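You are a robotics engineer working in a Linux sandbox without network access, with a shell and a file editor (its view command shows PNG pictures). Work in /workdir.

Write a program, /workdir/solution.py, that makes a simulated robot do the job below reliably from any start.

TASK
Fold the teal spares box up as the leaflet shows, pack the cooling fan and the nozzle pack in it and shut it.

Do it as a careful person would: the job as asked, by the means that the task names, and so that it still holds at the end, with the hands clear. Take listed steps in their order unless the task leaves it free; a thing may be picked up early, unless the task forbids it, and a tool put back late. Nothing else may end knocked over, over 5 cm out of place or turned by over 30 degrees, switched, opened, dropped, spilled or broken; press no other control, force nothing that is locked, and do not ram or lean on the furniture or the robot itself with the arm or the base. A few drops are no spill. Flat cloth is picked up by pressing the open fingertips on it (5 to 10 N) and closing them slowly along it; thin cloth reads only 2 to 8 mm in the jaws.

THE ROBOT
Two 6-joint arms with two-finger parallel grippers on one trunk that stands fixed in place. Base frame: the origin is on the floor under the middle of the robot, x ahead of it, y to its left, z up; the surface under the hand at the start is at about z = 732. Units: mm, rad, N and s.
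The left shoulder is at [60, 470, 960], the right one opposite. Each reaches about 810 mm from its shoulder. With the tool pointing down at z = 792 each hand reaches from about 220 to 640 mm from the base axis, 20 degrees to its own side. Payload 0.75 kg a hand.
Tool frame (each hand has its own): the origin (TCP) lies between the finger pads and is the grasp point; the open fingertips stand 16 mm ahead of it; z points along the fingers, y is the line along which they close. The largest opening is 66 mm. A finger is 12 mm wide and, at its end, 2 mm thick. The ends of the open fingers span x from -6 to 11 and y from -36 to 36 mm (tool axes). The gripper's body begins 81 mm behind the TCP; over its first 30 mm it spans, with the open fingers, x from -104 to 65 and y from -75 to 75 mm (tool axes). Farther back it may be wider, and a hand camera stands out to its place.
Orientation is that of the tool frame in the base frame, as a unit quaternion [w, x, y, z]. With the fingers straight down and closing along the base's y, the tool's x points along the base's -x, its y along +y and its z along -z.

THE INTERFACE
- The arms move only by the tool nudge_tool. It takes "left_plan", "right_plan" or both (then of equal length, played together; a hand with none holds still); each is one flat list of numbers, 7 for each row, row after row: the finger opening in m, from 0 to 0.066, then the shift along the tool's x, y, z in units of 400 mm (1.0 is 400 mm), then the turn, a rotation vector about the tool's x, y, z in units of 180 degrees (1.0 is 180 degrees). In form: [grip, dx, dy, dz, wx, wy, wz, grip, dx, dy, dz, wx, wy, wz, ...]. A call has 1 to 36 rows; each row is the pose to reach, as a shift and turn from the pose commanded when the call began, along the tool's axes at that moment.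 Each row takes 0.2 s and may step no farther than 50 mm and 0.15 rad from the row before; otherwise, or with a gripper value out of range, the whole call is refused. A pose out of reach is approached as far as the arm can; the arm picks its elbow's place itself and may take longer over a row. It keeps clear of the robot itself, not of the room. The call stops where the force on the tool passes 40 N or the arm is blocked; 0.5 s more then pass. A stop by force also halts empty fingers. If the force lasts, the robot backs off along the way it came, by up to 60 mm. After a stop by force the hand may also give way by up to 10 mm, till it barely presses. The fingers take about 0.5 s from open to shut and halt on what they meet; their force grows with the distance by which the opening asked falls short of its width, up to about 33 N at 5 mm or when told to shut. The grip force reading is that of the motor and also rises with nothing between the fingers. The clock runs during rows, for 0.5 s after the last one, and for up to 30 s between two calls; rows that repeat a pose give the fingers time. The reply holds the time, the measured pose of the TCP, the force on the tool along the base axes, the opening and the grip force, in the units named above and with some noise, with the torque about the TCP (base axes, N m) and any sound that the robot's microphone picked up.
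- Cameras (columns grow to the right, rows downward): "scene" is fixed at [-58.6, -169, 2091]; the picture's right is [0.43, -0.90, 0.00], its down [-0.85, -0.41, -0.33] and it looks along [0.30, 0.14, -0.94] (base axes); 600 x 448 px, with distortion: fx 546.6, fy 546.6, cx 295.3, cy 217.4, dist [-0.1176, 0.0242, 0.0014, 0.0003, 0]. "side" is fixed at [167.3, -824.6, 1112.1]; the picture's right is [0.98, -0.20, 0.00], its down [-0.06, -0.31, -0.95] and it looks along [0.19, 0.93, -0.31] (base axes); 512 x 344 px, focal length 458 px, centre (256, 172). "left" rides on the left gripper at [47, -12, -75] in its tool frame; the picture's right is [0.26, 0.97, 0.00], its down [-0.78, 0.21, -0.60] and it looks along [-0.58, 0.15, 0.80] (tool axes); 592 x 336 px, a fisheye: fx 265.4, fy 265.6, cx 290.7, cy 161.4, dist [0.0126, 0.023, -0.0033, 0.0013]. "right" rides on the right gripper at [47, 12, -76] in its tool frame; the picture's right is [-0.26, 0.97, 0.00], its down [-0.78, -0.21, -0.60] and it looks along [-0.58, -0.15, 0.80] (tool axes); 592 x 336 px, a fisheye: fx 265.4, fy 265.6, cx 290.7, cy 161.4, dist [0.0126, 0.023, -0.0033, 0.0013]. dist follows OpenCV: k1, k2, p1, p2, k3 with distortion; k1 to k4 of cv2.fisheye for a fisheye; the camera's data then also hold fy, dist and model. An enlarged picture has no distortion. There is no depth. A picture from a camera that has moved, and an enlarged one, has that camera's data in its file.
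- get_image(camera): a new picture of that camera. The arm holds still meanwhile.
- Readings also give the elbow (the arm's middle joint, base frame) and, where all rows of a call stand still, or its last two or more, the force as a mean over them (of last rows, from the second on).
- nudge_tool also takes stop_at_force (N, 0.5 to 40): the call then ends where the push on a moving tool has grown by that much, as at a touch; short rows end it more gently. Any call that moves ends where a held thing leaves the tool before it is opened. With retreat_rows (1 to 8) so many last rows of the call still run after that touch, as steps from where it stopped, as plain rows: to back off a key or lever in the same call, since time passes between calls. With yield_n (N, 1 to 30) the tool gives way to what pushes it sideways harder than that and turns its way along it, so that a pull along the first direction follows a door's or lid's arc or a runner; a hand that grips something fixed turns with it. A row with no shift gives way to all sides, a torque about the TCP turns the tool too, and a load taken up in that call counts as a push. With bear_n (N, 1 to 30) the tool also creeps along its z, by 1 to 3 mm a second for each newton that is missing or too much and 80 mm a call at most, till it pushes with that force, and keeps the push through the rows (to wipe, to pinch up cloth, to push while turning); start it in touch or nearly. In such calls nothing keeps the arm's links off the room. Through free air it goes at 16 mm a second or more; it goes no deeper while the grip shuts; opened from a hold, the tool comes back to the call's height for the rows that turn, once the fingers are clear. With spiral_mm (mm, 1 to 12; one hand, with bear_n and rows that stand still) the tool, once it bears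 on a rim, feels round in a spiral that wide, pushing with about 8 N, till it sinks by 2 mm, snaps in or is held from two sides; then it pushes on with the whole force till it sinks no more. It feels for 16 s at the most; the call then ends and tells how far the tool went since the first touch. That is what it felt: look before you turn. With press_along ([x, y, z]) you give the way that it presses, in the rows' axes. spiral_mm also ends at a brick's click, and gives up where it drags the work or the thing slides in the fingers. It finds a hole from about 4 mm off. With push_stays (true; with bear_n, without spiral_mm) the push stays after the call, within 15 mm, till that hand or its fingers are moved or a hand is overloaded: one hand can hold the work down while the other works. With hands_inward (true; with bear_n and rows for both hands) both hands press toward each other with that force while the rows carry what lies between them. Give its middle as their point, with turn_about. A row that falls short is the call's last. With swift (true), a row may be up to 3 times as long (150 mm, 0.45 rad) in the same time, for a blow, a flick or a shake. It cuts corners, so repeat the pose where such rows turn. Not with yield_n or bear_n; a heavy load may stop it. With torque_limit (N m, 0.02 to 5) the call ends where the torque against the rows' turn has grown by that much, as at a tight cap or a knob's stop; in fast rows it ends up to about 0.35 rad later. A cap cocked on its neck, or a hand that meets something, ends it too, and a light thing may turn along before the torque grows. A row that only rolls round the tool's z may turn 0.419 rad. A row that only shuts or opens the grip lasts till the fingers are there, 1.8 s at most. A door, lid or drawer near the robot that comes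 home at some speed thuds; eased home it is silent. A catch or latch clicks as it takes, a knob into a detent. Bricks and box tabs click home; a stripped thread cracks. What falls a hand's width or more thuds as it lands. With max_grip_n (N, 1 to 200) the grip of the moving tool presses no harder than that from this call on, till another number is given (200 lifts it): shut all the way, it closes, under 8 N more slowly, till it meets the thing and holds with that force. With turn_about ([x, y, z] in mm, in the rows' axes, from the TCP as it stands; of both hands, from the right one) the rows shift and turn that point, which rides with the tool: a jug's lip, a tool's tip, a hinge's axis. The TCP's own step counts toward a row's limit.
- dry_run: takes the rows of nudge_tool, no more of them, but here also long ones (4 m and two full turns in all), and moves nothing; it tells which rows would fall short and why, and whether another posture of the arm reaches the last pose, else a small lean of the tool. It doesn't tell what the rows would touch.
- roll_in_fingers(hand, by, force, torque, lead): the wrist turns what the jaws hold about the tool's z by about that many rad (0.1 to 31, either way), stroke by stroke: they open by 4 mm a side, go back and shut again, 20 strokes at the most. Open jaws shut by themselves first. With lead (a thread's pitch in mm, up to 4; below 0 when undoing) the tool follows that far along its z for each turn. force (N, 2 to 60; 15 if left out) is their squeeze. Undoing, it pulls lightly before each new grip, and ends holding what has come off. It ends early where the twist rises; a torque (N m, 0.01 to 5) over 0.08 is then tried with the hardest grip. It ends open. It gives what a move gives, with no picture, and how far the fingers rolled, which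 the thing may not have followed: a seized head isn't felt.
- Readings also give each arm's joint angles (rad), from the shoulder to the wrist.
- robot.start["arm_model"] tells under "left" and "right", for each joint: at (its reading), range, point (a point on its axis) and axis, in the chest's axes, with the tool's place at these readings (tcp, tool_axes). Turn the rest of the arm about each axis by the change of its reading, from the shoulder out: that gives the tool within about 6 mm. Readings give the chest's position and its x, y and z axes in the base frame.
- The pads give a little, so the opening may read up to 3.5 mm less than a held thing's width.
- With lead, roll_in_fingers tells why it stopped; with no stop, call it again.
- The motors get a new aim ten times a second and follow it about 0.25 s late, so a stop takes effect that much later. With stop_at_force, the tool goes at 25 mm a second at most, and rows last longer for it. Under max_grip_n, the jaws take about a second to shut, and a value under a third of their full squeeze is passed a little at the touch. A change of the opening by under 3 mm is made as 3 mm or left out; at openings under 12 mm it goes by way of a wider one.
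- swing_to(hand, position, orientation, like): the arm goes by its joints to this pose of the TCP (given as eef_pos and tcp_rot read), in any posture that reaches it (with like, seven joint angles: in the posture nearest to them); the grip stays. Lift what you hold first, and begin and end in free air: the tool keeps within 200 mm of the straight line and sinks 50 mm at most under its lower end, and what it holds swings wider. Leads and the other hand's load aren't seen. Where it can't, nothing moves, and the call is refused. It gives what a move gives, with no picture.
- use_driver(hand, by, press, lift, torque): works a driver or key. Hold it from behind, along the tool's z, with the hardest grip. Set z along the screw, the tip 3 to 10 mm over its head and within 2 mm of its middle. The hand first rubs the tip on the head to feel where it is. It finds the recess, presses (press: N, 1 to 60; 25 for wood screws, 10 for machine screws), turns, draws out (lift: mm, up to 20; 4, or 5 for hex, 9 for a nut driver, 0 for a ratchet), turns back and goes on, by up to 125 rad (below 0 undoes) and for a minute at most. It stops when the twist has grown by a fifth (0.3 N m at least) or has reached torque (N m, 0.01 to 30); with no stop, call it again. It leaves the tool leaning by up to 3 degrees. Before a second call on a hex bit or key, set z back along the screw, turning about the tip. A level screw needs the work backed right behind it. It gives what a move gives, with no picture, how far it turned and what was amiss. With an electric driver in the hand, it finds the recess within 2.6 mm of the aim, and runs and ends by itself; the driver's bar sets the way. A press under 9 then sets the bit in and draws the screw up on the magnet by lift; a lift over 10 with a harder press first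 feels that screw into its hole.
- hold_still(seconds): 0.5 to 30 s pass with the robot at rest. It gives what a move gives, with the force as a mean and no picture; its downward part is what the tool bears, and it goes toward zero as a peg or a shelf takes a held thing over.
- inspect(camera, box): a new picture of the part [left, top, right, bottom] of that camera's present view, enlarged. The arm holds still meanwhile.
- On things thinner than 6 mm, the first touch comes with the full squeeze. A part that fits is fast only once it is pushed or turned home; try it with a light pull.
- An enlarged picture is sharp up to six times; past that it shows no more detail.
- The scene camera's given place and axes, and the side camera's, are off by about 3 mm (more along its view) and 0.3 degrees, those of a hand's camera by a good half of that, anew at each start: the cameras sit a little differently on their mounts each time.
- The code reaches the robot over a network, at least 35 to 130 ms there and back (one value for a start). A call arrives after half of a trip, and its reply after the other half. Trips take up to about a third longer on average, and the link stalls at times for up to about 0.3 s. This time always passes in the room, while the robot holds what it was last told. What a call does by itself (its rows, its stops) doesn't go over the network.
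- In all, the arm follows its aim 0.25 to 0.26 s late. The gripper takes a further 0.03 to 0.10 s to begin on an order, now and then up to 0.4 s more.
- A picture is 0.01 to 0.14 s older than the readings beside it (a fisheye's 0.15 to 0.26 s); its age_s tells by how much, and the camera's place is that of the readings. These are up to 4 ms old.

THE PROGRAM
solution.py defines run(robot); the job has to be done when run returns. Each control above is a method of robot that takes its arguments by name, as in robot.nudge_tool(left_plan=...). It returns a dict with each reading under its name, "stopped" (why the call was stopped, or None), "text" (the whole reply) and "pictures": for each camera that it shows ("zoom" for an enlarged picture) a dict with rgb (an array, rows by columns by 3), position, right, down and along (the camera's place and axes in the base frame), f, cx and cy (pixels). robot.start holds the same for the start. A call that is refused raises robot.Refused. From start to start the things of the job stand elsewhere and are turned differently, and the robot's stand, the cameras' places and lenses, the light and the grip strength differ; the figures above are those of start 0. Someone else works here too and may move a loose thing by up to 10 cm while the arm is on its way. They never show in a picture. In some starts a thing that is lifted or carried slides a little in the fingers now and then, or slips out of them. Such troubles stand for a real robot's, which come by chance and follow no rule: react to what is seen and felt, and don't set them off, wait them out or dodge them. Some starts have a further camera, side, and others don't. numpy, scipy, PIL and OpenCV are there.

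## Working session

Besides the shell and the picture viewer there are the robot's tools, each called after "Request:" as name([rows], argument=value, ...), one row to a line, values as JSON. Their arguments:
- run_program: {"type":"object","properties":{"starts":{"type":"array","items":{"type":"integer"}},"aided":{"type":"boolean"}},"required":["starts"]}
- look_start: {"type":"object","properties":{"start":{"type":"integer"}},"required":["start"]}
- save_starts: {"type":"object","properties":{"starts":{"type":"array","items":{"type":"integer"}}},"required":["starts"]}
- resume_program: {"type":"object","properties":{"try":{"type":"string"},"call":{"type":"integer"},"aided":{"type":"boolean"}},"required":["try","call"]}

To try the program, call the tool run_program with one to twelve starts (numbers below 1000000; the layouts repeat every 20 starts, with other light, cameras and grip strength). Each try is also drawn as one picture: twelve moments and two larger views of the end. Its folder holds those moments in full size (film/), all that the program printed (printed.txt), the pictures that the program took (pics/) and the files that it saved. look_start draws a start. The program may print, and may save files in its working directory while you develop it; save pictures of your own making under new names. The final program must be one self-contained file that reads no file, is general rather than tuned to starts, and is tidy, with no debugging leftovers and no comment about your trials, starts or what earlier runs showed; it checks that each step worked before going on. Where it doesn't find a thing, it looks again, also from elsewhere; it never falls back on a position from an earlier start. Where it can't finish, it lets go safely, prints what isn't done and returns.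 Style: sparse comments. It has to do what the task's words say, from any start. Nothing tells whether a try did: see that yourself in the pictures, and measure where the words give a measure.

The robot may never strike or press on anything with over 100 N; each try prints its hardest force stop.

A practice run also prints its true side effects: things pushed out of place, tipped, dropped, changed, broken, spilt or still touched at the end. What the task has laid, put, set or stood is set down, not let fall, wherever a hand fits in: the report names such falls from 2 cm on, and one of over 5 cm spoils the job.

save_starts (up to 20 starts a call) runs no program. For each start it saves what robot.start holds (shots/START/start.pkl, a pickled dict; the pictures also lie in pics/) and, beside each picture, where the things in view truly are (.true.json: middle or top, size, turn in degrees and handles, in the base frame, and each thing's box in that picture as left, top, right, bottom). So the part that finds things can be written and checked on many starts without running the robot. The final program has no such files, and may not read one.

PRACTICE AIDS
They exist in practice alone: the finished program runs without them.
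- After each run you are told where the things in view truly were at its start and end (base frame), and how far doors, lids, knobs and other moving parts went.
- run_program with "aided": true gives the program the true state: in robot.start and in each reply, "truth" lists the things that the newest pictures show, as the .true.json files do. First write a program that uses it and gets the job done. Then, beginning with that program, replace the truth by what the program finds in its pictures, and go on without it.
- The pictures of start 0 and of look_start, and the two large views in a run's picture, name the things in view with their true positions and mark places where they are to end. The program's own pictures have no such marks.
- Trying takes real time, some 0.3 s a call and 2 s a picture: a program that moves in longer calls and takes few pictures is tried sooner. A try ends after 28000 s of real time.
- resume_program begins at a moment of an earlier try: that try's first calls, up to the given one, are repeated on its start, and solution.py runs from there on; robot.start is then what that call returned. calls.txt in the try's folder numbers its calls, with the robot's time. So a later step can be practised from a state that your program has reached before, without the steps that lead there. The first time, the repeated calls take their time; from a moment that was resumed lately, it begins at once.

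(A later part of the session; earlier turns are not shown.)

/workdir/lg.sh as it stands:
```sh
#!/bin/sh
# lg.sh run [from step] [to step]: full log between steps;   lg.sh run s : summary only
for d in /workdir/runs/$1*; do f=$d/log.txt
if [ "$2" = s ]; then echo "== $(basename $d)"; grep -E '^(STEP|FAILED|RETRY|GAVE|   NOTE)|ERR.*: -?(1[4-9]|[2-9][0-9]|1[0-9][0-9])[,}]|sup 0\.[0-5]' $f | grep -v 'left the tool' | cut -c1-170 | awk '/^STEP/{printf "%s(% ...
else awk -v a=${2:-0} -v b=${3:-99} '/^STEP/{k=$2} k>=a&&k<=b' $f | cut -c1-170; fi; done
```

Request:
run_program(starts=[108,109,112,113,115,118,119,106], aided=true)

```text
start 108: the program ran to its end; ended at 870 s after 390 calls; force stops 0; side effects: none; picture: runs/060_start108/film.png
truly, at the start (base frame, mm): teal spares box middle [469.0, 98.0, 733.0], turned 166.0 degrees; cooling fan middle [530.0, 335.0, 742.0], turned -164.0 degrees; teal spares box inside top [469.0, 96.0, 735.0], turned 166.0 degrees; nozzle pack middle [487.0, -253.0, 741.0], turned -101.0 degrees; teal spares box right front ear middle [382.0, 219.0, 733.0], turned to -0.0 degrees (shut 90.0, open 0.0); teal spares box right side middle [359.0, 124.0, 733.0], turned to -0.0 degrees (shut 90.0, open 0.0); teal spares box front wall middle [492.0, 193.0, 733.0], turned to -0.0 degrees (shut 90.0, open 0.0); teal spares box wall top middle [499.0, 222.0, 733.0], turned to -0.0 degrees (shut 90.0, open 0.0); teal spares box inner wall middle [506.0, 251.0, 733.0], turned to -0.0 degrees (shut 90.0, open 0.0); teal spares box right back ear middle [336.0, 29.0, 733.0], turned to 0.0 degrees (shut 90.0, open 0.0); teal spares box right lid wing middle [324.0, -67.0, 733.0], turned to 0.0 degrees (shut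 90.0, open 0.0); teal spares box back wall middle [446.0, 2.0, 733.0], turned to -0.0 degrees (shut 90.0, open 0.0); teal spares box left front ear middle [602.0, 166.0, 733.0], turned to -0.0 degrees (shut 90.0, open 0.0); teal spares box lid middle [424.0, -88.0, 733.0], turned to -0.0 degrees (shut 90.0, open 0.0); teal spares box left side middle [579.0, 71.0, 733.0], turned to -0.0 degrees (shut 90.0, open 0.0); teal spares box lid flap middle [404.0, -174.0, 733.0], turned to 0.0 degrees (shut 90.0, open 0.0)
truly, at the end (base frame, mm): teal spares box middle [402.0, 11.0, 733.0], turned -175.0 degrees; cooling fan middle [424.0, 22.0, 745.0], turned -179.0 degrees; teal spares box inside top [402.0, 9.0, 735.0], turned -175.0 degrees; nozzle pack middle [365.0, -8.0, 744.0], turned -179.0 degrees; teal spares box right front ear middle [339.0, 74.0, 760.0], turned to 89.6 degrees (shut 90.0, open 0.0); teal spares box right back ear middle [351.0, -62.0, 760.0], turned to 90.1 degrees (shut 90.0, open 0.0); teal spares box right side middle [316.0, 3.0, 760.0], turned to 89.3 degrees (shut 90.0, open 0.0); teal spares box right lid wing middle [321.0, -1.0, 766.0], turned to 91.1 degrees (shut 90.0, open 0.0); teal spares box wall top middle [396.0, 79.0, 787.0], turned to 88.2 degrees (shut 90.0, open 0.0); teal spares box front wall middle [395.0, 82.0, 760.0], turned to 89.5 degrees (shut 90.0, open 0.0); teal spares box inner wall middle [396.0, 75.0, 761.0], turned to 91.4 degrees (shut 90.0, open 0.0); teal spares box lid flap middle [396.0, 71.0, 764.0], turned to 86.8 degrees (shut 90.0, open 0.0); teal spares box back wall middle [409.0, -62.0, 760.0], turned to 87.7 degrees (shut 90.0, open 0.0); teal spares box lid middle [403.0, 4.0, 786.0], turned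 to 92.6 degrees (shut 90.0, open 0.0); stepper driver middle [390.0, -455.0, 752.0], turned -90.0 degrees
truly, parts that move: teal spares box right front ear turns from 90 (shut) to 0 (open) degrees: -0 at the start, -9 to 161.5 on the way, 89.6 at the end; teal spares box right side turns from 90 (shut) to 0 (open) degrees: -0 at the start, -0.1 to 139 on the way, 89.3 at the end; teal spares box front wall turns from 90 (shut) to 0 (open) degrees: -0 at the start, -0.1 to 91.2 on the way, 89.5 at the end; teal spares box wall top turns from 90 (shut) to 0 (open) degrees: -0 at the start, -0 to 89.8 on the way, 88.2 at the end; teal spares box inner wall turns from 90 (shut) to 0 (open) degrees: -0 at the start, -0 to 115.2 on the way, 91.4 at the end; teal spares box right back ear turns from 90 (shut) to 0 (open) degrees: 0 at the start, -9 to 162.9 on the way, 90.1 at the end; teal spares box right lid wing turns from 90 (shut) to 0 (open) degrees: 0 at the start, 0 to 153.9 on the way, 91.1 at the end; teal spares box back wall turns from 90 (shut) to 0 (open) degrees: -0 at the start, -1.5 to 90.7 on the way, 87.7 at the end
done up to 18 real 1121

start 109: the program ran to its end; ended at 876 s after 400 calls; force stops 0; side effects: none; picture: runs/060_start109/film.png
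truly, at the start (base frame, mm): teal spares box middle [472.0, 101.0, 733.0], turned 141.0 degrees; cooling fan middle [464.0, 339.0, 742.0], turned 86.0 degrees; teal spares box inside top [471.0, 100.0, 735.0], turned 141.0 degrees; nozzle pack middle [543.0, -303.0, 741.0], turned -29.0 degrees; teal spares box right side middle [384.0, 172.0, 733.0], turned to -0.0 degrees (shut 90.0, open 0.0); teal spares box right back ear middle [323.0, 96.0, 733.0], turned to 0.0 degrees (shut 90.0, open 0.0); teal spares box right front ear middle [445.0, 248.0, 733.0], turned to -0.0 degrees (shut 90.0, open 0.0); teal spares box back wall middle [410.0, 25.0, 733.0], turned to -0.0 degrees (shut 90.0, open 0.0); teal spares box front wall middle [534.0, 178.0, 733.0], turned to -0.0 degrees (shut 90.0, open 0.0); teal spares box lid flap middle [296.0, -116.0, 733.0], turned to 0.0 degrees (shut 90.0, open 0.0); teal spares box wall top middle [552.0, 201.0, 733.0], turned to -0.0 degrees (shut 90.0, open 0.0); teal spares box right lid wing middle [270.0, 14.0, 733.0], turned to 0.0 degrees (shut 90.0, open 0.0); teal spares box lid middle [352.0, -48.0, 733.0], turned to -0.0 degrees (shut 90.0, open 0.0); teal spares box inner wall middle [571.0, 224.0, 733.0], turned to -0.0 degrees (shut 90.0, open 0.0); teal spares box left lid wing middle [429.0, -114.0, 733.0], turned to 0.0 degrees (shut 90.0, open 0.0); teal spares box left side middle [560.0, 30.0, 733.0], turned to -0.0 degrees (shut 90.0, open 0.0)
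truly, at the end (base frame, mm): teal spares box middle [404.0, 6.0, 733.0], turned -177.0 degrees; cooling fan middle [428.0, 15.0, 745.0], turned 93.0 degrees; teal spares box inside top [404.0, 5.0, 735.0], turned -177.0 degrees; nozzle pack middle [365.0, -10.0, 744.0], turned 0.0 degrees; teal spares box right front ear middle [343.0, 72.0, 760.0], turned to 89.6 degrees (shut 90.0, open 0.0); teal spares box right back ear middle [350.0, -64.0, 760.0], turned to 92.1 degrees (shut 90.0, open 0.0); teal spares box right lid wing middle [324.0, -2.0, 766.0], turned to 94.1 degrees (shut 90.0, open 0.0); teal spares box right side middle [317.0, 2.0, 760.0], turned to 89.3 degrees (shut 90.0, open 0.0); teal spares box wall top middle [400.0, 75.0, 787.0], turned to 88.3 degrees (shut 90.0, open 0.0); teal spares box front wall middle [400.0, 78.0, 760.0], turned to 89.5 degrees (shut 90.0, open 0.0); teal spares box lid flap middle [401.0, 67.0, 764.0], turned to 87.6 degrees (shut 90.0, open 0.0); teal spares box inner wall middle [401.0, 71.0, 761.0], turned to 90.9 degrees (shut 90.0, open 0.0); teal spares box back wall middle [408.0, -66.0, 760.0], turned to 87.9 degrees (shut 90.0, open 0.0); teal spares box lid middle [404.0, -1.0, 786.0], turned to 92.2 degrees (shut 90.0, open 0.0)
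truly, parts that move: teal spares box right side turns from 90 (shut) to 0 (open) degrees: -0 at the start, -0.4 to 144 on the way, 89.3 at the end; teal spares box right back ear turns from 90 (shut) to 0 (open) degrees: 0 at the start, -21.5 to 162.9 on the way, 92.1 at the end; teal spares box right front ear turns from 90 (shut) to 0 (open) degrees: -0 at the start, -21.5 to 164.9 on the way, 89.6 at the end; teal spares box back wall turns from 90 (shut) to 0 (open) degrees: -0 at the start, -1.2 to 90.7 on the way, 87.9 at the end; teal spares box front wall turns from 90 (shut) to 0 (open) degrees: -0 at the start, -0.1 to 91.3 on the way, 89.5 at the end; teal spares box lid flap turns from 90 (shut) to 0 (open) degrees: 0 at the start, -8.9 to 128.8 on the way, 87.6 at the end; teal spares box wall top turns from 90 (shut) to 0 (open) degrees: -0 at the start, -0 to 90.1 on the way, 88.3 at the end; teal spares box right lid wing turns from 90 (shut) to 0 (open) degrees: 0 at the start, 0 to 158.7 on the way, 94.1 at the end
done up to 18 real 1122

start 112: the program ran to its end; ended at 838 s after 378 calls; force stops 0; side effects: none; picture: runs/060_start112/film.png
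truly, at the start (base frame, mm): teal spares box middle [383.0, 12.0, 733.0], turned 166.0 degrees; cooling fan middle [305.0, 316.0, 742.0], turned -106.0 degrees; teal spares box inside top [382.0, 11.0, 735.0], turned 166.0 degrees; nozzle pack middle [529.0, -315.0, 741.0], turned -128.0 degrees; teal spares box back wall middle [358.0, -83.0, 733.0], turned to -0.0 degrees (shut 90.0, open 0.0); teal spares box lid middle [336.0, -173.0, 733.0], turned to -0.0 degrees (shut 90.0, open 0.0); teal spares box right lid wing middle [236.0, -151.0, 733.0], turned to 0.0 degrees (shut 90.0, open 0.0); teal spares box right back ear middle [249.0, -54.0, 733.0], turned to 0.0 degrees (shut 90.0, open 0.0); teal spares box left lid wing middle [434.0, -201.0, 733.0], turned to 0.0 degrees (shut 90.0, open 0.0); teal spares box right front ear middle [297.0, 135.0, 733.0], turned to -0.0 degrees (shut 90.0, open 0.0); teal spares box lid flap middle [314.0, -259.0, 733.0], turned to 0.0 degrees (shut 90.0, open 0.0); teal spares box left back ear middle [468.0, -110.0, 733.0], turned to 0.0 degrees (shut 90.0, open 0.0); teal spares box front wall middle [407.0, 108.0, 733.0], turned to -0.0 degrees (shut 90.0, open 0.0); teal spares box wall top middle [414.0, 137.0, 733.0], turned to -0.0 degrees (shut 90.0, open 0.0); teal spares box inner wall middle [421.0, 165.0, 733.0], turned to -0.0 degrees (shut 90.0, open 0.0); teal spares box right side middle [273.0, 40.0, 733.0], turned to -0.0 degrees (shut 90.0, open 0.0)
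truly, at the end (base frame, mm): teal spares box middle [403.0, 11.0, 733.0], turned -177.0 degrees; cooling fan middle [429.0, 19.0, 745.0], turned -91.0 degrees; teal spares box inside top [403.0, 9.0, 735.0], turned -177.0 degrees; nozzle pack middle [364.0, -7.0, 744.0], turned -179.0 degrees; teal spares box right front ear middle [342.0, 76.0, 760.0], turned to 89.6 degrees (shut 90.0, open 0.0); teal spares box right side middle [317.0, 6.0, 760.0], turned to 89.3 degrees (shut 90.0, open 0.0); teal spares box right back ear middle [350.0, -60.0, 760.0], turned to 91.2 degrees (shut 90.0, open 0.0); teal spares box right lid wing middle [323.0, 3.0, 766.0], turned to 94.1 degrees (shut 90.0, open 0.0); teal spares box wall top middle [399.0, 80.0, 787.0], turned to 87.2 degrees (shut 90.0, open 0.0); teal spares box front wall middle [399.0, 83.0, 760.0], turned to 89.5 degrees (shut 90.0, open 0.0); teal spares box inner wall middle [400.0, 76.0, 761.0], turned to 92.0 degrees (shut 90.0, open 0.0); teal spares box lid flap middle [400.0, 71.0, 764.0], turned to 87.2 degrees (shut 90.0, open 0.0); teal spares box back wall middle [407.0, -61.0, 760.0], turned to 87.8 degrees (shut 90.0, open 0.0); teal spares box lid middle [404.0, 4.0, 786.0], turned to 92.6 degrees (shut 90.0, open 0.0); stepper driver middle [390.0, -455.0, 752.0], turned -90.0 degrees
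truly, parts that move: teal spares box back wall turns from 90 (shut) to 0 (open) degrees: -0 at the start, -1.2 to 90.6 on the way, 87.8 at the end; teal spares box lid turns from 90 (shut) to 0 (open) degrees: -0 at the start, -1 to 92.6 on the way, 92.6 at the end; teal spares box right lid wing turns from 90 (shut) to 0 (open) degrees: 0 at the start, 0 to 158.8 on the way, 94.1 at the end; teal spares box right back ear turns from 90 (shut) to 0 (open) degrees: 0 at the start, -10.5 to 160.8 on the way, 91.2 at the end; teal spares box left lid wing turns from 90 (shut) to 0 (open) degrees: 0 at the start, 0 to 158.2 on the way, 93 at the end; teal spares box right front ear turns from 90 (shut) to 0 (open) degrees: -0 at the start, -10.6 to 160.7 on the way, 89.6 at the end; teal spares box lid flap turns from 90 (shut) to 0 (open) degrees: 0 at the start, -9.5 to 114.6 on the way, 87.2 at the end; teal spares box left back ear turns from 90 (shut) to 0 (open) degrees: 0 at the start, -6.9 to 160.7 on the way, 93 at the end
done up to 18 real 1078

start 113: the program ran to its end; ended at 847 s after 377 calls; force stops 0; side effects: none; picture: runs/060_start113/film.png
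truly, at the start (base frame, mm): teal spares box middle [449.0, 37.0, 733.0], turned 164.0 degrees; cooling fan middle [482.0, 395.0, 742.0], turned 17.0 degrees; teal spares box inside top [449.0, 36.0, 735.0], turned 164.0 degrees; nozzle pack middle [574.0, -229.0, 741.0], turned -13.0 degrees; teal spares box right front ear middle [368.0, 162.0, 733.0], turned to -0.0 degrees (shut 90.0, open 0.0); teal spares box wall top middle [485.0, 160.0, 733.0], turned to -0.0 degrees (shut 90.0, open 0.0); teal spares box inner wall middle [493.0, 189.0, 733.0], turned to -0.0 degrees (shut 90.0, open 0.0); teal spares box front wall middle [476.0, 132.0, 733.0], turned to -0.0 degrees (shut 90.0, open 0.0); teal spares box right side middle [340.0, 69.0, 733.0], turned to -0.0 degrees (shut 90.0, open 0.0); teal spares box right lid wing middle [297.0, -121.0, 733.0], turned to 0.0 degrees (shut 90.0, open 0.0); teal spares box right back ear middle [313.0, -25.0, 733.0], turned to 0.0 degrees (shut 90.0, open 0.0); teal spares box left front ear middle [585.0, 100.0, 733.0], turned to -0.0 degrees (shut 90.0, open 0.0); teal spares box lid middle [396.0, -147.0, 733.0], turned to -0.0 degrees (shut 90.0, open 0.0); teal spares box back wall middle [422.0, -57.0, 733.0], turned to -0.0 degrees (shut 90.0, open 0.0); teal spares box left side middle [558.0, 6.0, 733.0], turned to -0.0 degrees (shut 90.0, open 0.0); teal spares box lid flap middle [371.0, -231.0, 733.0], turned to 0.0 degrees (shut 90.0, open 0.0)
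truly, at the end (base frame, mm): teal spares box middle [409.0, 6.0, 733.0], turned -175.0 degrees; cooling fan middle [430.0, 16.0, 745.0], turned 1.0 degrees; teal spares box inside top [409.0, 4.0, 735.0], turned -175.0 degrees; nozzle pack middle [370.0, -12.0, 744.0], turned 0.0 degrees; teal spares box right front ear middle [346.0, 70.0, 760.0], turned to 89.6 degrees (shut 90.0, open 0.0); teal spares box right back ear middle [357.0, -66.0, 760.0], turned to 91.0 degrees (shut 90.0, open 0.0); teal spares box right lid wing middle [328.0, -4.0, 766.0], turned to 91.8 degrees (shut 90.0, open 0.0); teal spares box right side middle [322.0, -1.0, 760.0], turned to 89.3 degrees (shut 90.0, open 0.0); teal spares box wall top middle [403.0, 74.0, 787.0], turned to 88.2 degrees (shut 90.0, open 0.0); teal spares box front wall middle [403.0, 78.0, 760.0], turned to 89.5 degrees (shut 90.0, open 0.0); teal spares box inner wall middle [403.0, 71.0, 761.0], turned to 91.0 degrees (shut 90.0, open 0.0); teal spares box lid flap middle [404.0, 66.0, 764.0], turned to 87.2 degrees (shut 90.0, open 0.0); teal spares box back wall middle [414.0, -66.0, 760.0], turned to 87.8 degrees (shut 90.0, open 0.0); teal spares box lid middle [409.0, -1.0, 786.0], turned to 92.5 degrees (shut 90.0, open 0.0)
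truly, parts that move: teal spares box right front ear turns from 90 (shut) to 0 (open) degrees: -0 at the start, -10.5 to 164.6 on the way, 89.6 at the end; teal spares box wall top turns from 90 (shut) to 0 (open) degrees: -0 at the start, -0 to 89.8 on the way, 88.2 at the end; teal spares box inner wall turns from 90 (shut) to 0 (open) degrees: -0 at the start, -0 to 112.2 on the way, 91 at the end; teal spares box front wall turns from 90 (shut) to 0 (open) degrees: -0 at the start, -0.2 to 91.3 on the way, 89.5 at the end; teal spares box right side turns from 90 (shut) to 0 (open) degrees: -0 at the start, -0.2 to 139.7 on the way, 89.3 at the end; teal spares box right lid wing turns from 90 (shut) to 0 (open) degrees: 0 at the start, -0.2 to 157 on the way, 91.8 at the end; teal spares box right back ear turns from 90 (shut) to 0 (open) degrees: 0 at the start, -10.5 to 162 on the way, 91 at the end; teal spares box left front ear turns from 90 (shut) to 0 (open) degrees: -0 at the start, -8 to 162.1 on the way, 89.6 at the end
done up to 18 real 1067

start 115: the program ran to its end; ended at 936 s after 415 calls; force stops 1, the hardest at 40 N; side effects: none; picture: runs/060_start115/film.png
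truly, at the start (base frame, mm): teal spares box middle [452.0, 66.0, 733.0], turned -5.0 degrees; cooling fan middle [293.0, 403.0, 742.0], turned -152.0 degrees; teal spares box inside top [452.0, 68.0, 735.0], turned -5.0 degrees; nozzle pack middle [324.0, -278.0, 741.0], turned -180.0 degrees; teal spares box left back ear middle [348.0, 174.0, 733.0], turned to 0.0 degrees (shut 90.0, open 0.0); teal spares box left lid wing middle [368.0, 269.0, 733.0], turned to 0.0 degrees (shut 90.0, open 0.0); teal spares box left front ear middle [330.0, -21.0, 733.0], turned to -0.0 degrees (shut 90.0, open 0.0); teal spares box back wall middle [461.0, 164.0, 733.0], turned to -0.0 degrees (shut 90.0, open 0.0); teal spares box lid middle [469.0, 257.0, 733.0], turned to 0.0 degrees (shut 90.0, open 0.0); teal spares box inner wall middle [437.0, -91.0, 733.0], turned to -0.0 degrees (shut 90.0, open 0.0); teal spares box wall top middle [440.0, -61.0, 733.0], turned to -0.0 degrees (shut 90.0, open 0.0); teal spares box left side middle [339.0, 77.0, 733.0], turned to -0.0 degrees (shut 90.0, open 0.0); teal spares box front wall middle [443.0, -32.0, 733.0], turned to -0.0 degrees (shut 90.0, open 0.0); teal spares box lid flap middle [477.0, 345.0, 733.0], turned to 0.0 degrees (shut 90.0, open 0.0); teal spares box right lid wing middle [571.0, 251.0, 733.0], turned to 0.0 degrees (shut 90.0, open 0.0); teal spares box right back ear middle [573.0, 153.0, 733.0], turned to 0.0 degrees (shut 90.0, open 0.0)
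truly, at the end (base frame, mm): teal spares box middle [409.0, -16.0, 733.0], turned -8.0 degrees; cooling fan middle [377.0, 3.0, 745.0], turned -4.0 degrees; teal spares box inside top [410.0, -14.0, 735.0], turned -8.0 degrees; nozzle pack middle [430.0, -28.0, 744.0], turned 180.0 degrees; teal spares box left front ear middle [343.0, -76.0, 760.0], turned to 89.6 degrees (shut 90.0, open 0.0); teal spares box left side middle [323.0, -4.0, 760.0], turned to 89.3 degrees (shut 90.0, open 0.0); teal spares box left back ear middle [362.0, 58.0, 760.0], turned to 94.1 degrees (shut 90.0, open 0.0); teal spares box left lid wing middle [330.0, -1.0, 766.0], turned to 92.9 degrees (shut 90.0, open 0.0); teal spares box wall top middle [400.0, -84.0, 787.0], turned to 87.9 degrees (shut 90.0, open 0.0); teal spares box front wall middle [399.0, -87.0, 760.0], turned to 89.5 degrees (shut 90.0, open 0.0); teal spares box inner wall middle [400.0, -80.0, 761.0], turned to 91.3 degrees (shut 90.0, open 0.0); teal spares box lid flap middle [401.0, -76.0, 764.0], turned to 87.8 degrees (shut 90.0, open 0.0); teal spares box back wall middle [420.0, 56.0, 760.0], turned to 88.2 degrees (shut 90.0, open 0.0); teal spares box lid middle [410.0, -10.0, 786.0], turned to 92.0 degrees (shut 90.0, open 0.0); stepper driver middle [390.0, -455.0, 752.0], turned -90.0 degrees; teal spares box right front ear middle [456.0, -92.0, 760.0], turned to 89.6 degrees (shut 90.0, open 0.0)
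truly, parts that move: teal spares box left back ear turns from 90 (shut) to 0 (open) degrees: 0 at the start, -7.5 to 166.6 on the way, 94.1 at the end; teal spares box left lid wing turns from 90 (shut) to 0 (open) degrees: 0 at the start, 0 to 158.4 on the way, 92.9 at the end; teal spares box left front ear turns from 90 (shut) to 0 (open) degrees: -0 at the start, -7.5 to 160.7 on the way, 89.6 at the end; teal spares box back wall turns from 90 (shut) to 0 (open) degrees: -0 at the start, -1.2 to 90.7 on the way, 88.2 at the end; teal spares box lid turns from 90 (shut) to 0 (open) degrees: 0 at the start, -2.4 to 92 on the way, 92 at the end; teal spares box inner wall turns from 90 (shut) to 0 (open) degrees: -0 at the start, -0 to 112.9 on the way, 91.3 at the end; teal spares box wall top turns from 90 (shut) to 0 (open) degrees: -0 at the start, -0 to 89.9 on the way, 87.9 at the end; teal spares box left side turns from 90 (shut) to 0 (open) degrees: -0 at the start, -0 to 138.3 on the way, 89.3 at the end
Could not fold in the near back ear: stopped in row 3 (left hand): the force on the tool passed its limit at 40 N (the readings are from after the stop); the commanded pose is now the measured one, the near back ear is at -0 degrees.
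Could not fold the near wing: the near wing is at 84 degrees.
Could not pack the cooling fan: the left hand cannot reach [253. 335. 927.].
done up to 18 real 1265

start 118: the program ran to its end; ended at 907 s after 405 calls; force stops 0; side effects: none; picture: runs/060_start118/film.png
truly, at the start (base frame, mm): teal spares box middle [465.0, -22.0, 733.0], turned 16.0 degrees; cooling fan middle [538.0, 307.0, 742.0], turned 100.0 degrees; teal spares box inside top [465.0, -20.0, 735.0], turned 16.0 degrees; nozzle pack middle [477.0, -308.0, 741.0], turned -29.0 degrees; teal spares box left front ear middle [383.0, -146.0, 733.0], turned to -0.0 degrees (shut 90.0, open 0.0); teal spares box left side middle [356.0, -52.0, 733.0], turned to -0.0 degrees (shut 90.0, open 0.0); teal spares box left lid wing middle [314.0, 138.0, 733.0], turned to 0.0 degrees (shut 90.0, open 0.0); teal spares box front wall middle [492.0, -116.0, 733.0], turned to -0.0 degrees (shut 90.0, open 0.0); teal spares box left back ear middle [330.0, 42.0, 733.0], turned to 0.0 degrees (shut 90.0, open 0.0); teal spares box wall top middle [500.0, -145.0, 733.0], turned to -0.0 degrees (shut 90.0, open 0.0); teal spares box inner wall middle [508.0, -173.0, 733.0], turned to -0.0 degrees (shut 90.0, open 0.0); teal spares box lid middle [413.0, 163.0, 733.0], turned to 0.0 degrees (shut 90.0, open 0.0); teal spares box back wall middle [439.0, 73.0, 733.0], turned to -0.0 degrees (shut 90.0, open 0.0); teal spares box lid flap middle [389.0, 248.0, 733.0], turned to 0.0 degrees (shut 90.0, open 0.0); teal spares box right front ear middle [601.0, -85.0, 733.0], turned to -0.0 degrees (shut 90.0, open 0.0); teal spares box right side middle [574.0, 9.0, 733.0], turned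 to -0.0 degrees (shut 90.0, open 0.0)
truly, at the end (base frame, mm): teal spares box middle [405.0, -10.0, 733.0], turned -3.0 degrees; cooling fan middle [369.0, 9.0, 745.0], turned 90.0 degrees; teal spares box inside top [405.0, -8.0, 735.0], turned -3.0 degrees; nozzle pack middle [425.0, -19.0, 744.0], turned 0.0 degrees; teal spares box left front ear middle [344.0, -75.0, 760.0], turned to 89.6 degrees (shut 90.0, open 0.0); teal spares box left back ear middle [352.0, 61.0, 760.0], turned to 90.9 degrees (shut 90.0, open 0.0); teal spares box left side middle [318.0, -5.0, 760.0], turned to 89.3 degrees (shut 90.0, open 0.0); teal spares box left lid wing middle [325.0, -1.0, 766.0], turned to 94.1 degrees (shut 90.0, open 0.0); teal spares box wall top middle [401.0, -78.0, 787.0], turned to 87.2 degrees (shut 90.0, open 0.0); teal spares box front wall middle [401.0, -82.0, 760.0], turned to 89.5 degrees (shut 90.0, open 0.0); teal spares box inner wall middle [401.0, -74.0, 761.0], turned to 92.0 degrees (shut 90.0, open 0.0); teal spares box lid flap middle [401.0, -70.0, 764.0], turned to 87.3 degrees (shut 90.0, open 0.0); teal spares box back wall middle [409.0, 63.0, 760.0], turned to 87.7 degrees (shut 90.0, open 0.0); teal spares box lid middle [405.0, -3.0, 786.0], turned to 92.4 degrees (shut 90.0, open 0.0)
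truly, parts that move: teal spares box left front ear turns from 90 (shut) to 0 (open) degrees: -0 at the start, -9.2 to 162.8 on the way, 89.6 at the end; teal spares box left side turns from 90 (shut) to 0 (open) degrees: -0 at the start, -0 to 139.1 on the way, 89.3 at the end; teal spares box left lid wing turns from 90 (shut) to 0 (open) degrees: 0 at the start, -0.1 to 158.7 on the way, 94.1 at the end; teal spares box front wall turns from 90 (shut) to 0 (open) degrees: -0 at the start, -0.1 to 91.2 on the way, 89.5 at the end; teal spares box left back ear turns from 90 (shut) to 0 (open) degrees: 0 at the start, -9.1 to 161.4 on the way, 90.9 at the end; teal spares box wall top turns from 90 (shut) to 0 (open) degrees: -0 at the start, -0 to 89.2 on the way, 87.2 at the end; teal spares box inner wall turns from 90 (shut) to 0 (open) degrees: -0 at the start, -0 to 117 on the way, 92 at the end; teal spares box lid turns from 90 (shut) to 0 (open) degrees: 0 at the start, -0.7 to 92.4 on the way, 92.4 at the end
Could not pack the nozzle pack: the nozzle pack is not in the grip.
done up to 18 real 1228

start 119: the program ran to its end; ended at 839 s after 384 calls; force stops 0; side effects: none; picture: runs/060_start119/film.png
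truly, at the start (base frame, mm): teal spares box middle [471.0, 144.0, 733.0], turned 169.0 degrees; cooling fan middle [389.0, 441.0, 742.0], turned 62.0 degrees; teal spares box inside top [471.0, 143.0, 735.0], turned 169.0 degrees; nozzle pack middle [630.0, -159.0, 741.0], turned -145.0 degrees; stepper driver middle [440.0, -515.0, 752.0], turned -90.0 degrees; stepper driver middle [495.0, -515.0, 752.0], turned 0.0 degrees; stepper driver middle [440.0, -460.0, 752.0], turned 0.0 degrees; relay middle [547.0, -490.0, 755.0], turned 0.0 degrees; teal spares box right front ear middle [379.0, 262.0, 733.0], turned to -0.0 degrees (shut 90.0, open 0.0); stepper driver middle [440.0, -405.0, 752.0], turned -90.0 degrees; processor module middle [495.0, -425.0, 750.0], turned -90.0 degrees; teal spares box right side middle [360.0, 167.0, 733.0], turned to -0.0 degrees (shut 90.0, open 0.0); teal spares box wall top middle [496.0, 270.0, 733.0], turned to -0.0 degrees (shut 90.0, open 0.0); teal spares box front wall middle [490.0, 241.0, 733.0], turned to -0.0 degrees (shut 90.0, open 0.0); memory card middle [548.0, -420.0, 750.0], turned -90.0 degrees; teal spares box inner wall middle [502.0, 299.0, 733.0], turned to -0.0 degrees (shut 90.0, open 0.0)
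truly, at the end (base frame, mm): teal spares box middle [406.0, 16.0, 733.0], turned -174.0 degrees; cooling fan middle [430.0, 27.0, 745.0], turned 94.0 degrees; teal spares box inside top [406.0, 15.0, 735.0], turned -174.0 degrees; nozzle pack middle [372.0, -3.0, 744.0], turned 176.0 degrees; teal spares box right front ear middle [342.0, 78.0, 760.0], turned to 89.6 degrees (shut 90.0, open 0.0); teal spares box right back ear middle [357.0, -58.0, 760.0], turned to 89.9 degrees (shut 90.0, open 0.0); teal spares box right side middle [320.0, 7.0, 760.0], turned to 89.4 degrees (shut 90.0, open 0.0); teal spares box right lid wing middle [325.0, 4.0, 766.0], turned to 90.2 degrees (shut 90.0, open 0.0); teal spares box wall top middle [399.0, 85.0, 787.0], turned to 87.6 degrees (shut 90.0, open 0.0); teal spares box front wall middle [399.0, 88.0, 760.0], turned to 89.5 degrees (shut 90.0, open 0.0); teal spares box inner wall middle [399.0, 81.0, 761.0], turned to 91.6 degrees (shut 90.0, open 0.0); teal spares box lid flap middle [400.0, 76.0, 764.0], turned to 87.1 degrees (shut 90.0, open 0.0); teal spares box back wall middle [414.0, -56.0, 760.0], turned to 87.7 degrees (shut 90.0, open 0.0); teal spares box lid middle [407.0, 9.0, 786.0], turned to 92.7 degrees (shut 90.0, open 0.0)
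truly, parts that move: teal spares box right front ear turns from 90 (shut) to 0 (open) degrees: -0 at the start, -11 to 164.9 on the way, 89.6 at the end; teal spares box right side turns from 90 (shut) to 0 (open) degrees: -0 at the start, -0 to 140 on the way, 89.4 at the end; teal spares box wall top turns from 90 (shut) to 0 (open) degrees: -0 at the start, -0 to 89.2 on the way, 87.6 at the end; teal spares box front wall turns from 90 (shut) to 0 (open) degrees: -0 at the start, -0.1 to 91.2 on the way, 89.5 at the end; teal spares box inner wall turns from 90 (shut) to 0 (open) degrees: -0 at the start, -0 to 110 on the way, 91.6 at the end; teal spares box right back ear turns from 90 (shut) to 0 (open) degrees: 0 at the start, -11 to 160.8 on the way, 89.9 at the end; teal spares box right lid wing turns from 90 (shut) to 0 (open) degrees: 0 at the start, 0 to 152.4 on the way, 90.2 at the end; teal spares box lid flap turns from 90 (shut) to 0 (open) degrees: 0 at the start, -10.1 to 119.6 on the way, 87.1 at the end
done up to 18 real 1119

start 106: the program ran to its end; ended at 880 s after 403 calls; force stops 0; side effects: none; picture: runs/060_start106/film.png
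truly, at the start (base frame, mm): teal spares box middle [407.0, 112.0, 733.0], turned 146.0 degrees; cooling fan middle [409.0, 360.0, 742.0], turned 99.0 degrees; teal spares box inside top [406.0, 110.0, 735.0], turned 146.0 degrees; nozzle pack middle [479.0, -149.0, 741.0], turned -84.0 degrees; teal spares box right front ear middle [367.0, 256.0, 733.0], turned to -0.0 degrees (shut 90.0, open 0.0); teal spares box lid middle [300.0, -47.0, 733.0], turned to -0.0 degrees (shut 90.0, open 0.0); teal spares box lid flap middle [251.0, -121.0, 733.0], turned to 0.0 degrees (shut 90.0, open 0.0); teal spares box left lid wing middle [383.0, -107.0, 733.0], turned to 0.0 degrees (shut 90.0, open 0.0); teal spares box right lid wing middle [214.0, 7.0, 733.0], turned to 0.0 degrees (shut 90.0, open 0.0); teal spares box right side middle [313.0, 175.0, 733.0], turned to -0.0 degrees (shut 90.0, open 0.0); teal spares box back wall middle [352.0, 30.0, 733.0], turned to -0.0 degrees (shut 90.0, open 0.0); teal spares box wall top middle [478.0, 218.0, 733.0], turned to -0.0 degrees (shut 90.0, open 0.0); teal spares box inner wall middle [495.0, 242.0, 733.0], turned to -0.0 degrees (shut 90.0, open 0.0); teal spares box front wall middle [461.0, 193.0, 733.0], turned to -0.0 degrees (shut 90.0, open 0.0); teal spares box left back ear middle [446.0, -32.0, 733.0], turned to 0.0 degrees (shut 90.0, open 0.0); teal spares box right back ear middle [258.0, 94.0, 733.0], turned to 0.0 degrees (shut 90.0, open 0.0)
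truly, at the end (base frame, mm): teal spares box middle [404.0, 12.0, 733.0], turned -175.0 degrees; cooling fan middle [430.0, 22.0, 745.0], turned -177.0 degrees; teal spares box inside top [404.0, 10.0, 735.0], turned -175.0 degrees; nozzle pack middle [368.0, -7.0, 744.0], turned -179.0 degrees; teal spares box right front ear middle [342.0, 76.0, 760.0], turned to 89.6 degrees (shut 90.0, open 0.0); teal spares box right back ear middle [352.0, -60.0, 760.0], turned to 91.1 degrees (shut 90.0, open 0.0); teal spares box right side middle [318.0, 5.0, 760.0], turned to 89.3 degrees (shut 90.0, open 0.0); teal spares box right lid wing middle [323.0, 2.0, 766.0], turned to 91.6 degrees (shut 90.0, open 0.0); teal spares box wall top middle [399.0, 80.0, 787.0], turned to 87.7 degrees (shut 90.0, open 0.0); teal spares box front wall middle [399.0, 84.0, 760.0], turned to 89.5 degrees (shut 90.0, open 0.0); teal spares box inner wall middle [399.0, 77.0, 761.0], turned to 91.5 degrees (shut 90.0, open 0.0); teal spares box lid flap middle [399.0, 72.0, 764.0], turned to 87.4 degrees (shut 90.0, open 0.0); teal spares box back wall middle [410.0, -60.0, 760.0], turned to 87.8 degrees (shut 90.0, open 0.0); teal spares box lid middle [405.0, 5.0, 786.0], turned to 92.4 degrees (shut 90.0, open 0.0); stepper driver middle [390.0, -455.0, 752.0], turned -90.0 degrees
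truly, parts that move: teal spares box right front ear turns from 90 (shut) to 0 (open) degrees: -0 at the start, -12 to 162.5 on the way, 89.6 at the end; teal spares box lid turns from 90 (shut) to 0 (open) degrees: -0 at the start, -0.5 to 92.4 on the way, 92.4 at the end; teal spares box lid flap turns from 90 (shut) to 0 (open) degrees: 0 at the start, -9.6 to 124.8 on the way, 87.4 at the end; teal spares box left lid wing turns from 90 (shut) to 0 (open) degrees: 0 at the start, -0.2 to 156.8 on the way, 91.7 at the end; teal spares box right lid wing turns from 90 (shut) to 0 (open) degrees: 0 at the start, 0 to 156.7 on the way, 91.6 at the end; teal spares box right side turns from 90 (shut) to 0 (open) degrees: -0 at the start, -0 to 140.5 on the way, 89.3 at the end; teal spares box back wall turns from 90 (shut) to 0 (open) degrees: -0 at the start, -1.2 to 90.7 on the way, 87.8 at the end; teal spares box wall top turns from 90 (shut) to 0 (open) degrees: -0 at the start, -0 to 89.4 on the way, 87.7 at the end
done up to 18 real 1202
```

```bash
cd /workdir; ./lg.sh 060 s | grep -v 'click, click'
```

```text
== 060_start106
0(36) 1(39) 2(56) 3(98) 4(118) 5(153) 6(168) 7(183) 8(198) 
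LOOK 220 carry_out:1469 [415.   19.2 169. ] sup 0.77 moved 5.2 cpu 1.6 {'fw': 44} ERR [ 1.5  0.6 -0.6] {'fw': -7, 'wt': 14}
9(220) 
LOOK 222 hold_far_side:1057/confirm:883 [415.1  19.1 168.9] sup 0.74 moved 0.3 cpu 0.4 {} ERR [ 1.7  0.5 -0.6] {'fw': -7, 'wt': 14}
LOOK 228 carry_out:1464/lock_front:1129 [403.8  -8.2 171.9] sup 0.59 moved 2.8 cpu 0.8 {} ERR [ 1.4  0.8 -0.6] {'fw': -7, 'wt': 14}
10(253) 11(270) 12(286) 13(307) 14(329) 15(344) 16(359) 17(374) 18(395) 19(end) 
== 060_start108
0(36) 1(39) 2(56) 3(98) 4(118) 5(143) 6(158) 7(173) 8(188) 
LOOK 210 carry_out:1469 [411.3  24.  166. ] sup 0.91 moved 5.1 cpu 1.6 {'fw': 43} ERR [ 3.9  3.5 -0.1] {'fw': -7, 'wt': 14}
9(210) 
LOOK 212 hold_far_side:1057/confirm:883 [411.3  23.7 165.9] sup 0.85 moved 0.5 cpu 0.3 {} ERR [ 3.9  3.2 -0.1] {'fw': -7, 'wt': 14}
LOOK 216 carry_out:1464/lock_front:1129 [404.8  -7.4 171.3] sup 0.87 moved 5.2 cpu 0.3 {} ERR [ 4.   3.3 -0.2] {'fw': -7, 'wt': 14}
10(240) 11(257) 12(273) 13(294) 14(316) 15(331) 16(346) 17(361) 18(382) 19(end) 
== 060_start109
0(36) 1(39) 2(56) 3(108) 4(128) 5(153) 6(168) 7(183) 8(198) 9(220) 
10(250) 11(267) 12(283) 13(304) 14(326) 15(341) 16(356) 17(371) 18(392) 19(end) 
== 060_start112
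0(36) 1(39) 2(56) 3(86) 4(106) 5(131) 6(146) 7(161) 8(176) 9(198) 
10(229) 11(246) 12(262) 13(283) 14(304) 15(319) 16(334) 17(349) 18(370) 19(end) 
== 060_start113
0(36) 1(39) 2(56) 3(86) 4(106) 5(131) 6(146) 7(161) 8(176) 9(198) 
10(228) 11(245) 12(261) 13(282) 14(303) 15(318) 16(333) 17(348) 18(369) 19(end) 
== 060_start115
0(36) 1(39) 2(42) 3(84) 4(104) 5(129) 6(144) 7(159) 
   NOTE 163 bring:952/drag:916 ['stopped in row 3 (left hand): the force on the tool passed its limit at 40 N (the readings are from after the stop); the commanded pose i
FAILED stopped in row 3 (left hand): the force on the tool passed its limit at 40 N (the readings are from after the stop); the commanded pose is now the measured one
RETRY 7 1
8(193) 9(215) 
10(247) 11(264) 12(280) 
RETRY 12 1
13(316) 14(337) 15(352) 
FAILED the left hand cannot reach [253. 335. 927.]
RETRY 15 1
16(371) 17(386) 18(407) 19(end) 
== 060_start118
0(36) 1(53) 2(56) 3(88) 4(108) 5(133) 6(148) 7(163) 8(178) 9(200) 
10(247) 11(264) 12(280) 13(301) 14(322) 15(337) 16(352) 
FAILED the nozzle pack is not in the grip
RETRY 16 1
17(376) 18(397) 19(end) 
== 060_start119
0(36) 1(39) 2(42) 3(84) 4(114) 5(139) 6(154) 7(169) 8(184) 9(206) 
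10(235) 11(252) 12(268) 13(289) 14(310) 15(325) 16(340) 17(355) 18(376) 19(end) 
```

```bash
cd /workdir; ./lg.sh 060_start115 7 7 | head -16 | cut -c1-160; ./lg.sh 060_start115 15 15 | cut -c1-160; ./lg.sh 060_start118 16 16 | cut -c1-160;  ./lg.sh 060_start118 9 9 | tail -36| cut -c1-150
```

```text
STEP 7 fold in the near back ear call 159 real 409
   160 drag:911 [408.4  24.8 163. ]   F* e[0,-1,-2] f[5,-3,1] w20 B* e[-1,1,-5] f[2,2,1] w20
LOOK 161 bring:952/drag:912 [404.   23.8 163.1] sup 0.92 moved 0.2 cpu 0.2 {} ERR [-4.4 -0.9  0. ] {}
   162 drag:914 [408.6  25.3 163. ]   F* e[1,-1,1] f[-4,1,12] w20 B* e[0,1,1] f[-2,-4,14] w20
   NOTE 163 bring:952/drag:916 ['stopped in row 3 (left hand): the force on the tool passed its limit at 40 N (the readings are from after the stop); the comman
   163 drag:916 [409.6  26.8 163.8]   F* e[0,0,0] f[2,0,1] w20 B* e[0,0,0] f[0,0,4] w20
FAILED stopped in row 3 (left hand): the force on the tool passed its limit at 40 N (the readings are from after the stop); the commanded pose is now the measur
   164 clear:761 [408.5  25.2 163.5]   F e[0,0,0] f[2,0,0] w20 B* e[1,3,-5] f[0,-1,-3] w20
   166 clear:761 [408.5  25.2 163.5]   F* e[-1,-3,-2] f[0,0,-4] w20
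LOOK 168 carry_out:1469 [404.2  24.2 163.6] sup 0.93 moved 3.1 cpu 1.5 {'nbe': 0} ERR [-4.3 -0.9  0.1] {}
RETRY 7 1
   169 drag:911 [408.5  25.1 163.6]   F* e[2,-3,1] f[5,-2,1] w20 B* e[1,-2,-4] f[2,3,2] w20
LOOK 170 bring:952/drag:912 [404.1  24.1 163.6] sup 0.92 moved 0.3 cpu 0.3 {} ERR [-4.4 -1.  -0. ] {}
   171 drag:914 [408.5  25.3 163.5]   F* e[3,-2,0] f[-2,0,12] w20 B* e[1,4,0] f[4,4,20] w20
   172 drag:916 [420.7  25.3 166.8]   F* e[-2,-2,1] f[-4,1,2] w20 B* e[1,1,1] f[9,2,14] w20
   173 drag:918 [420.4  25.6 166.9]   F* e[-1,0,2] f[1,-2,-2] w20 B* e[-1,-2,3] f[0,0,-1] w20
STEP 15 pack the cooling fan call 352 real 1047
CARRY cooling fan [289.  404.5 732. ] 27.0 ([293.0, 403.0, 742.0], -152.0) to [373.   13.3 735. ]
   354 approach:768 [413.2   7.8 188.1]  
FAILED the left hand cannot reach [253. 335. 927.]
LOOK 355 carry_out:1469 [408.5   7.  188.2] sup 0.91 moved 0.1 cpu 0.3 {} ERR [-4.7 -0.8  0.2] {}
RETRY 15 1
CARRY cooling fan [289.  404.5 732. ] 30.0 ([293.0, 403.0, 742.0], -152.0) to [373.   13.3 735. ]
   358 approach:768 [413.3   7.7 188. ]   B* e[1,-2,-3] f[0,0,2] w66
   360 carry:1389 [413.3   7.7 188. ]   B* e[2,-1,-1] f[4,1,6] w66
   361 carry:1390 [413.3   7.7 188. ]   B* e[-3,0,1] f[1,-1,0] w40
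   362 carry:1392 [413.3   7.7 188. ]   B* e[-3,1,1] f[-1,1,-4] w40
   364 carry:1394 [413.3   7.8 188. ]   B* e[2,-2,-3] f[0,0,2] w40
   365 carry:1396 [413.3   7.8 188. ]   B* e[2,-1,0] f[2,3,7] w40
   366 carry:1398 [413.3   7.8 188. ]   B* e[-1,-1,1] f[0,1,-3] w50
   367 carry:1399 [413.3   7.8 188. ]   B* e[1,1,0] f[0,0,-3] w50
   368 clear:761 [413.3   7.8 188. ]   B* e[0,1,1] f[-1,0,-2] w50
LOOK 371 carry_out:1469 [408.5   7.  188.2] sup 0.91 moved 0.0 cpu 0.3 {} ERR [-4.7 -0.8  0.2] {}
STEP 16 pack the nozzle pack call 352 real 1033
CARRY nozzle pack [ 478.  -312.5  732. ] 153.0 ([477.0, -308.0, 741.0], -29.0) to [425.  -13.5 735. ]
   355 approach:768 [404.1   1.2 183.1]   F* e[1,-1,-2] f[0,1,2] w66
   357 carry:1389 [404.1   1.2 183.1]   F* e[2,0,0] f[-2,0,1] w66
   358 carry:1390 [404.1   1.2 183.1]   F* e[-1,0,-1] f[4,-1,2] w0
FAILED the nozzle pack is not in the grip
   359 clear:761 [404.1   1.2 183.1]   F* e[1,2,0] f[0,1,-4] w0
LOOK 361 carry_out:1469 [403.4   4.4 182.9] sup 0.90 moved 0.0 cpu 0.3 {} ERR [-0.6  3.2 -0.1] {'wt': 3}
RETRY 16 1
CARRY nozzle pack [ 485.5 -227.   732. ] 162.0 ([485.0, -223.0, 741.0], -20.0) to [425.  -13.5 735. ]
   364 approach:768 [403.9   1.3 182.9]   F* e[0,-1,0] f[-1,0,3] w66
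   366 carry:1389 [403.9   1.3 182.9]   F* e[0,-1,-1] f[0,1,2] w66
   367 carry:1390 [403.9   1.3 182.9]   F* e[0,-1,-1] f[-2,1,9] w37
   368 carry:1392 [403.9   1.3 182.9]   F* e[0,0,-1] f[0,0,-3] w37
   369 carry:1394 [404.    1.3 183. ]   F* e[1,-1,1] f[-1,2,2] w37
   370 carry:1396 [404.    1.3 183. ]   F* e[1,-1,1] f[-1,0,7] w37
   371 carry:1398 [404.    1.3 183. ]   F* e[-1,2,4] f[-1,1,-2] w47
   372 carry:1399 [404.    1.3 183. ]   F* e[0,-1,-2] f[1,-1,-4] w47
   373 clear:761 [404.    1.3 183. ]   F* e[1,1,0] f[6,-8,-2] w47
LOOK 376 carry_out:1469 [403.4   4.3 182.9] sup 0.90 moved 0.1 cpu 0.3 {} ERR [-0.6  3.1 -0.1] {'wt': 3}
   211 lock_front:1143 [404.4 -16.2 173.1]  iw=100 F* e[0,3,1] f[-6,7,-3] w24 B e[0,2,0] f[-2,-4,11] w2
   212 lock_front:1144 [404.1 -15.  172.5]  wt=70 iw=110 F* e[0,2,2] f[-3,5,0] w8 B e[0,1,1] f[-1,-4,11] w2
   213 lock_front:1145 [403.8 -14.9 172.4]  wt=67 iw=108 F* e[0,1,2] f[-2,3,3] w17 B e[1,2,0] f[-2,-5,11] w2
   214 lock_front:1146 [403.8 -14.7 172.4]  wt=61 F* e[1,4,1] f[-4,7,-3] w17 B e[0,1,0] f[-2,-3,12] w2
   215 lock_front:1147 [404.  -14.7 172.2]  wt=63 iw=117 F* e[2,3,1] f[-3,5,0] w8 B e[0,1,0] f[-1,-3,12] w2
   216 lock_front:1150 [405.4 -12.8 172.4]   F e[1,1,1] f[-2,3,0] w8 B* e[-1,2,-3] f[1,1,-3] w30
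LOOK 217 lock_front:1153/press_tabs_home:1100 [405.3  -9.2 172.1] sup 0.90 moved 2.6 cpu 0.2 {} ERR [-0.2  3.6 -0.3] {'wt': 9, 'iw': -9}
   218 press_tabs_home:1104 [405.7 -12.4 172.4]   F e[0,0,2] f[-1,3,-1] w8 B* e[0,1,1] f[6,8,1] w0
   219 press_tabs_home:1106 [405.6 -12.2 172.5]   F e[0,0,2] f[-2,2,0] w8 B* e[0,-1,1] f[0,1,3] w0
   220 press_tabs_home:1109 [405.3 -11.7 172.3]   F* e[0,0,1] f[-3,2,11] w8 B* e[1,-1,1] f[-4,-4,11] w0
   221 press_tabs_home:1109 [405.  -11.6 172.2]  wt=68 iw=112 F* e[1,0,1] f[-7,4,16] w8 B* e[2,1,-1] f[-5,-4,13] w0
   222 press_tabs_home:1109 [404.5 -11.7 172.3]   F* e[1,0,0] f[-4,0,13] w8 B* e[3,1,-1] f[-8,-9,18] w0
   223 press_tabs_home:1109 [404.4 -11.7 172.2]  wt=70 iw=110 F* e[1,0,0] f[-3,0,12] w8 B* e[2,1,-1] f[-8,-9,21] w0
   224 press_tabs_home:1109 [404.2 -11.8 172.1]   F* e[1,0,0] f[-3,1,13] w8 B* e[3,2,-2] f[-11,-14,24] w0
   225 press_tabs_home:1114 [405.3 -13.2 172. ] 1  F* e[0,1,3] f[0,0,0] w8 B* e[1,0,-4] f[-5,-7,-1] w0
LOOK 226 lock_front:1153/press_tabs_home:1100 [405.8  -9.9 171.5] sup 0.88 moved 2.6 cpu 0.2 {} ERR [ 0.4  3.3 -0.5] {}
   227 press_tabs_home:1104 [405.7 -14.  172.1] 1  F e[0,2,4] f[-1,0,-3] w8 B* e[0,-2,0] f[6,9,0] w0
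   228 press_tabs_home:1106 [405.4 -14.3 172.1] 1  F e[0,2,4] f[0,0,-4] w8 B* e[0,-1,4] f[-2,-3,4] w0
   229 press_tabs_home:1109 [404.2 -13.1 172. ]   F* e[1,0,0] f[-3,3,12] w8 B* e[2,2,-3] f[-4,-5,10] w0
   230 press_tabs_home:1109 [404.1 -12.9 172.1] 1  F* e[2,1,0] f[-5,5,16] w8 B* e[7,11,-21] f[0,0,1] w0
   231 press_tabs_home:1114 [405.1 -13.2 171.6] 1  F* e[0,0,2] f[0,0,-2] w8 B* e[1,0,-2] f[-5,-7,-1] w0
LOOK 232 lock_front:1153/press_tabs_home:1100 [405.5 -10.  171.1] sup 0.88 moved 2.8 cpu 0.2 {} ERR [ 0.4  3.3 -0.5] {}
   233 press_tabs_home:1104 [405.3 -13.9 171.7] 1  F e[0,2,4] f[0,-1,-2] w8 B* e[-1,1,0] f[5,9,1] w0
   234 press_tabs_home:1106 [405.1 -14.3 171.7]   F e[0,2,4] f[1,0,-4] w8 B* e[0,0,4] f[-2,-1,3] w0
   235 press_tabs_home:1109 [403.7 -13.2 171.5]   F* e[1,0,0] f[-1,2,12] w8 B* e[1,0,0] f[-7,-7,13] w0
   236 press_tabs_home:1109 [403.5 -13.1 171.4]   F* e[1,0,-1] f[-7,6,16] w8 B* e[4,2,-1] f[-6,-5,14] w0
   237 press_tabs_home:1109 [403.4 -13.1 171.4]  wt=72 iw=108 F* e[2,0,-1] f[-3,3,12] w9 B* e[4,2,-1] f[-5,-8,18] w0
   238 press_tabs_home:1109 [402.9 -13.1 171.2]  wt=77 iw=104 ns=89 F* e[2,0,-1] f[-2,2,11] w9 B* e[4,5,-2] f[-4,-4,19] w0
   NOTE 239 lock_front:1153/press_tabs_home:1109 ['heard: click, click']
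   239 press_tabs_home:1109 [402.9 -13.1 171.3]  fw=90 wt=80 iw=100 F* e[2,1,-1] f[-5,4,12] w9 B* e[4,5,-2] f[-6,-5,23] w0
   240 press_tabs_home:1114 [405.1 -14.1 171.5] 1  F* e[-1,1,1] f[0,1,-2] w9 B* e[2,1,-3] f[-5,-7,-2] w0
   241 clear:761 [405.1 -14.5 171.6] 1  F e[-1,1,1] f[-1,2,-3] w9 B* e[2,0,-4] f[1,1,-3] w0
   243 lock_front:1155 [405.3 -14.5 171.6]   F* e[0,-1,-1] f[-1,1,1] w24
   244 lock_front:1156 [405.3 -14.5 171.6]   F* e[1,-1,-2] f[-2,2,-2] w66
   245 clear:761 [405.4 -14.5 171.7]   F* e[0,-2,-1] f[-1,1,-3] w66
LOOK 247 carry_out:1469 [405.1 -10.7 171.4] sup 0.81 moved 1.8 cpu 1.2 {'fw': 90} ERR [-0.3  3.8 -0.3] {'wt': 11, 'iw': -10}
```

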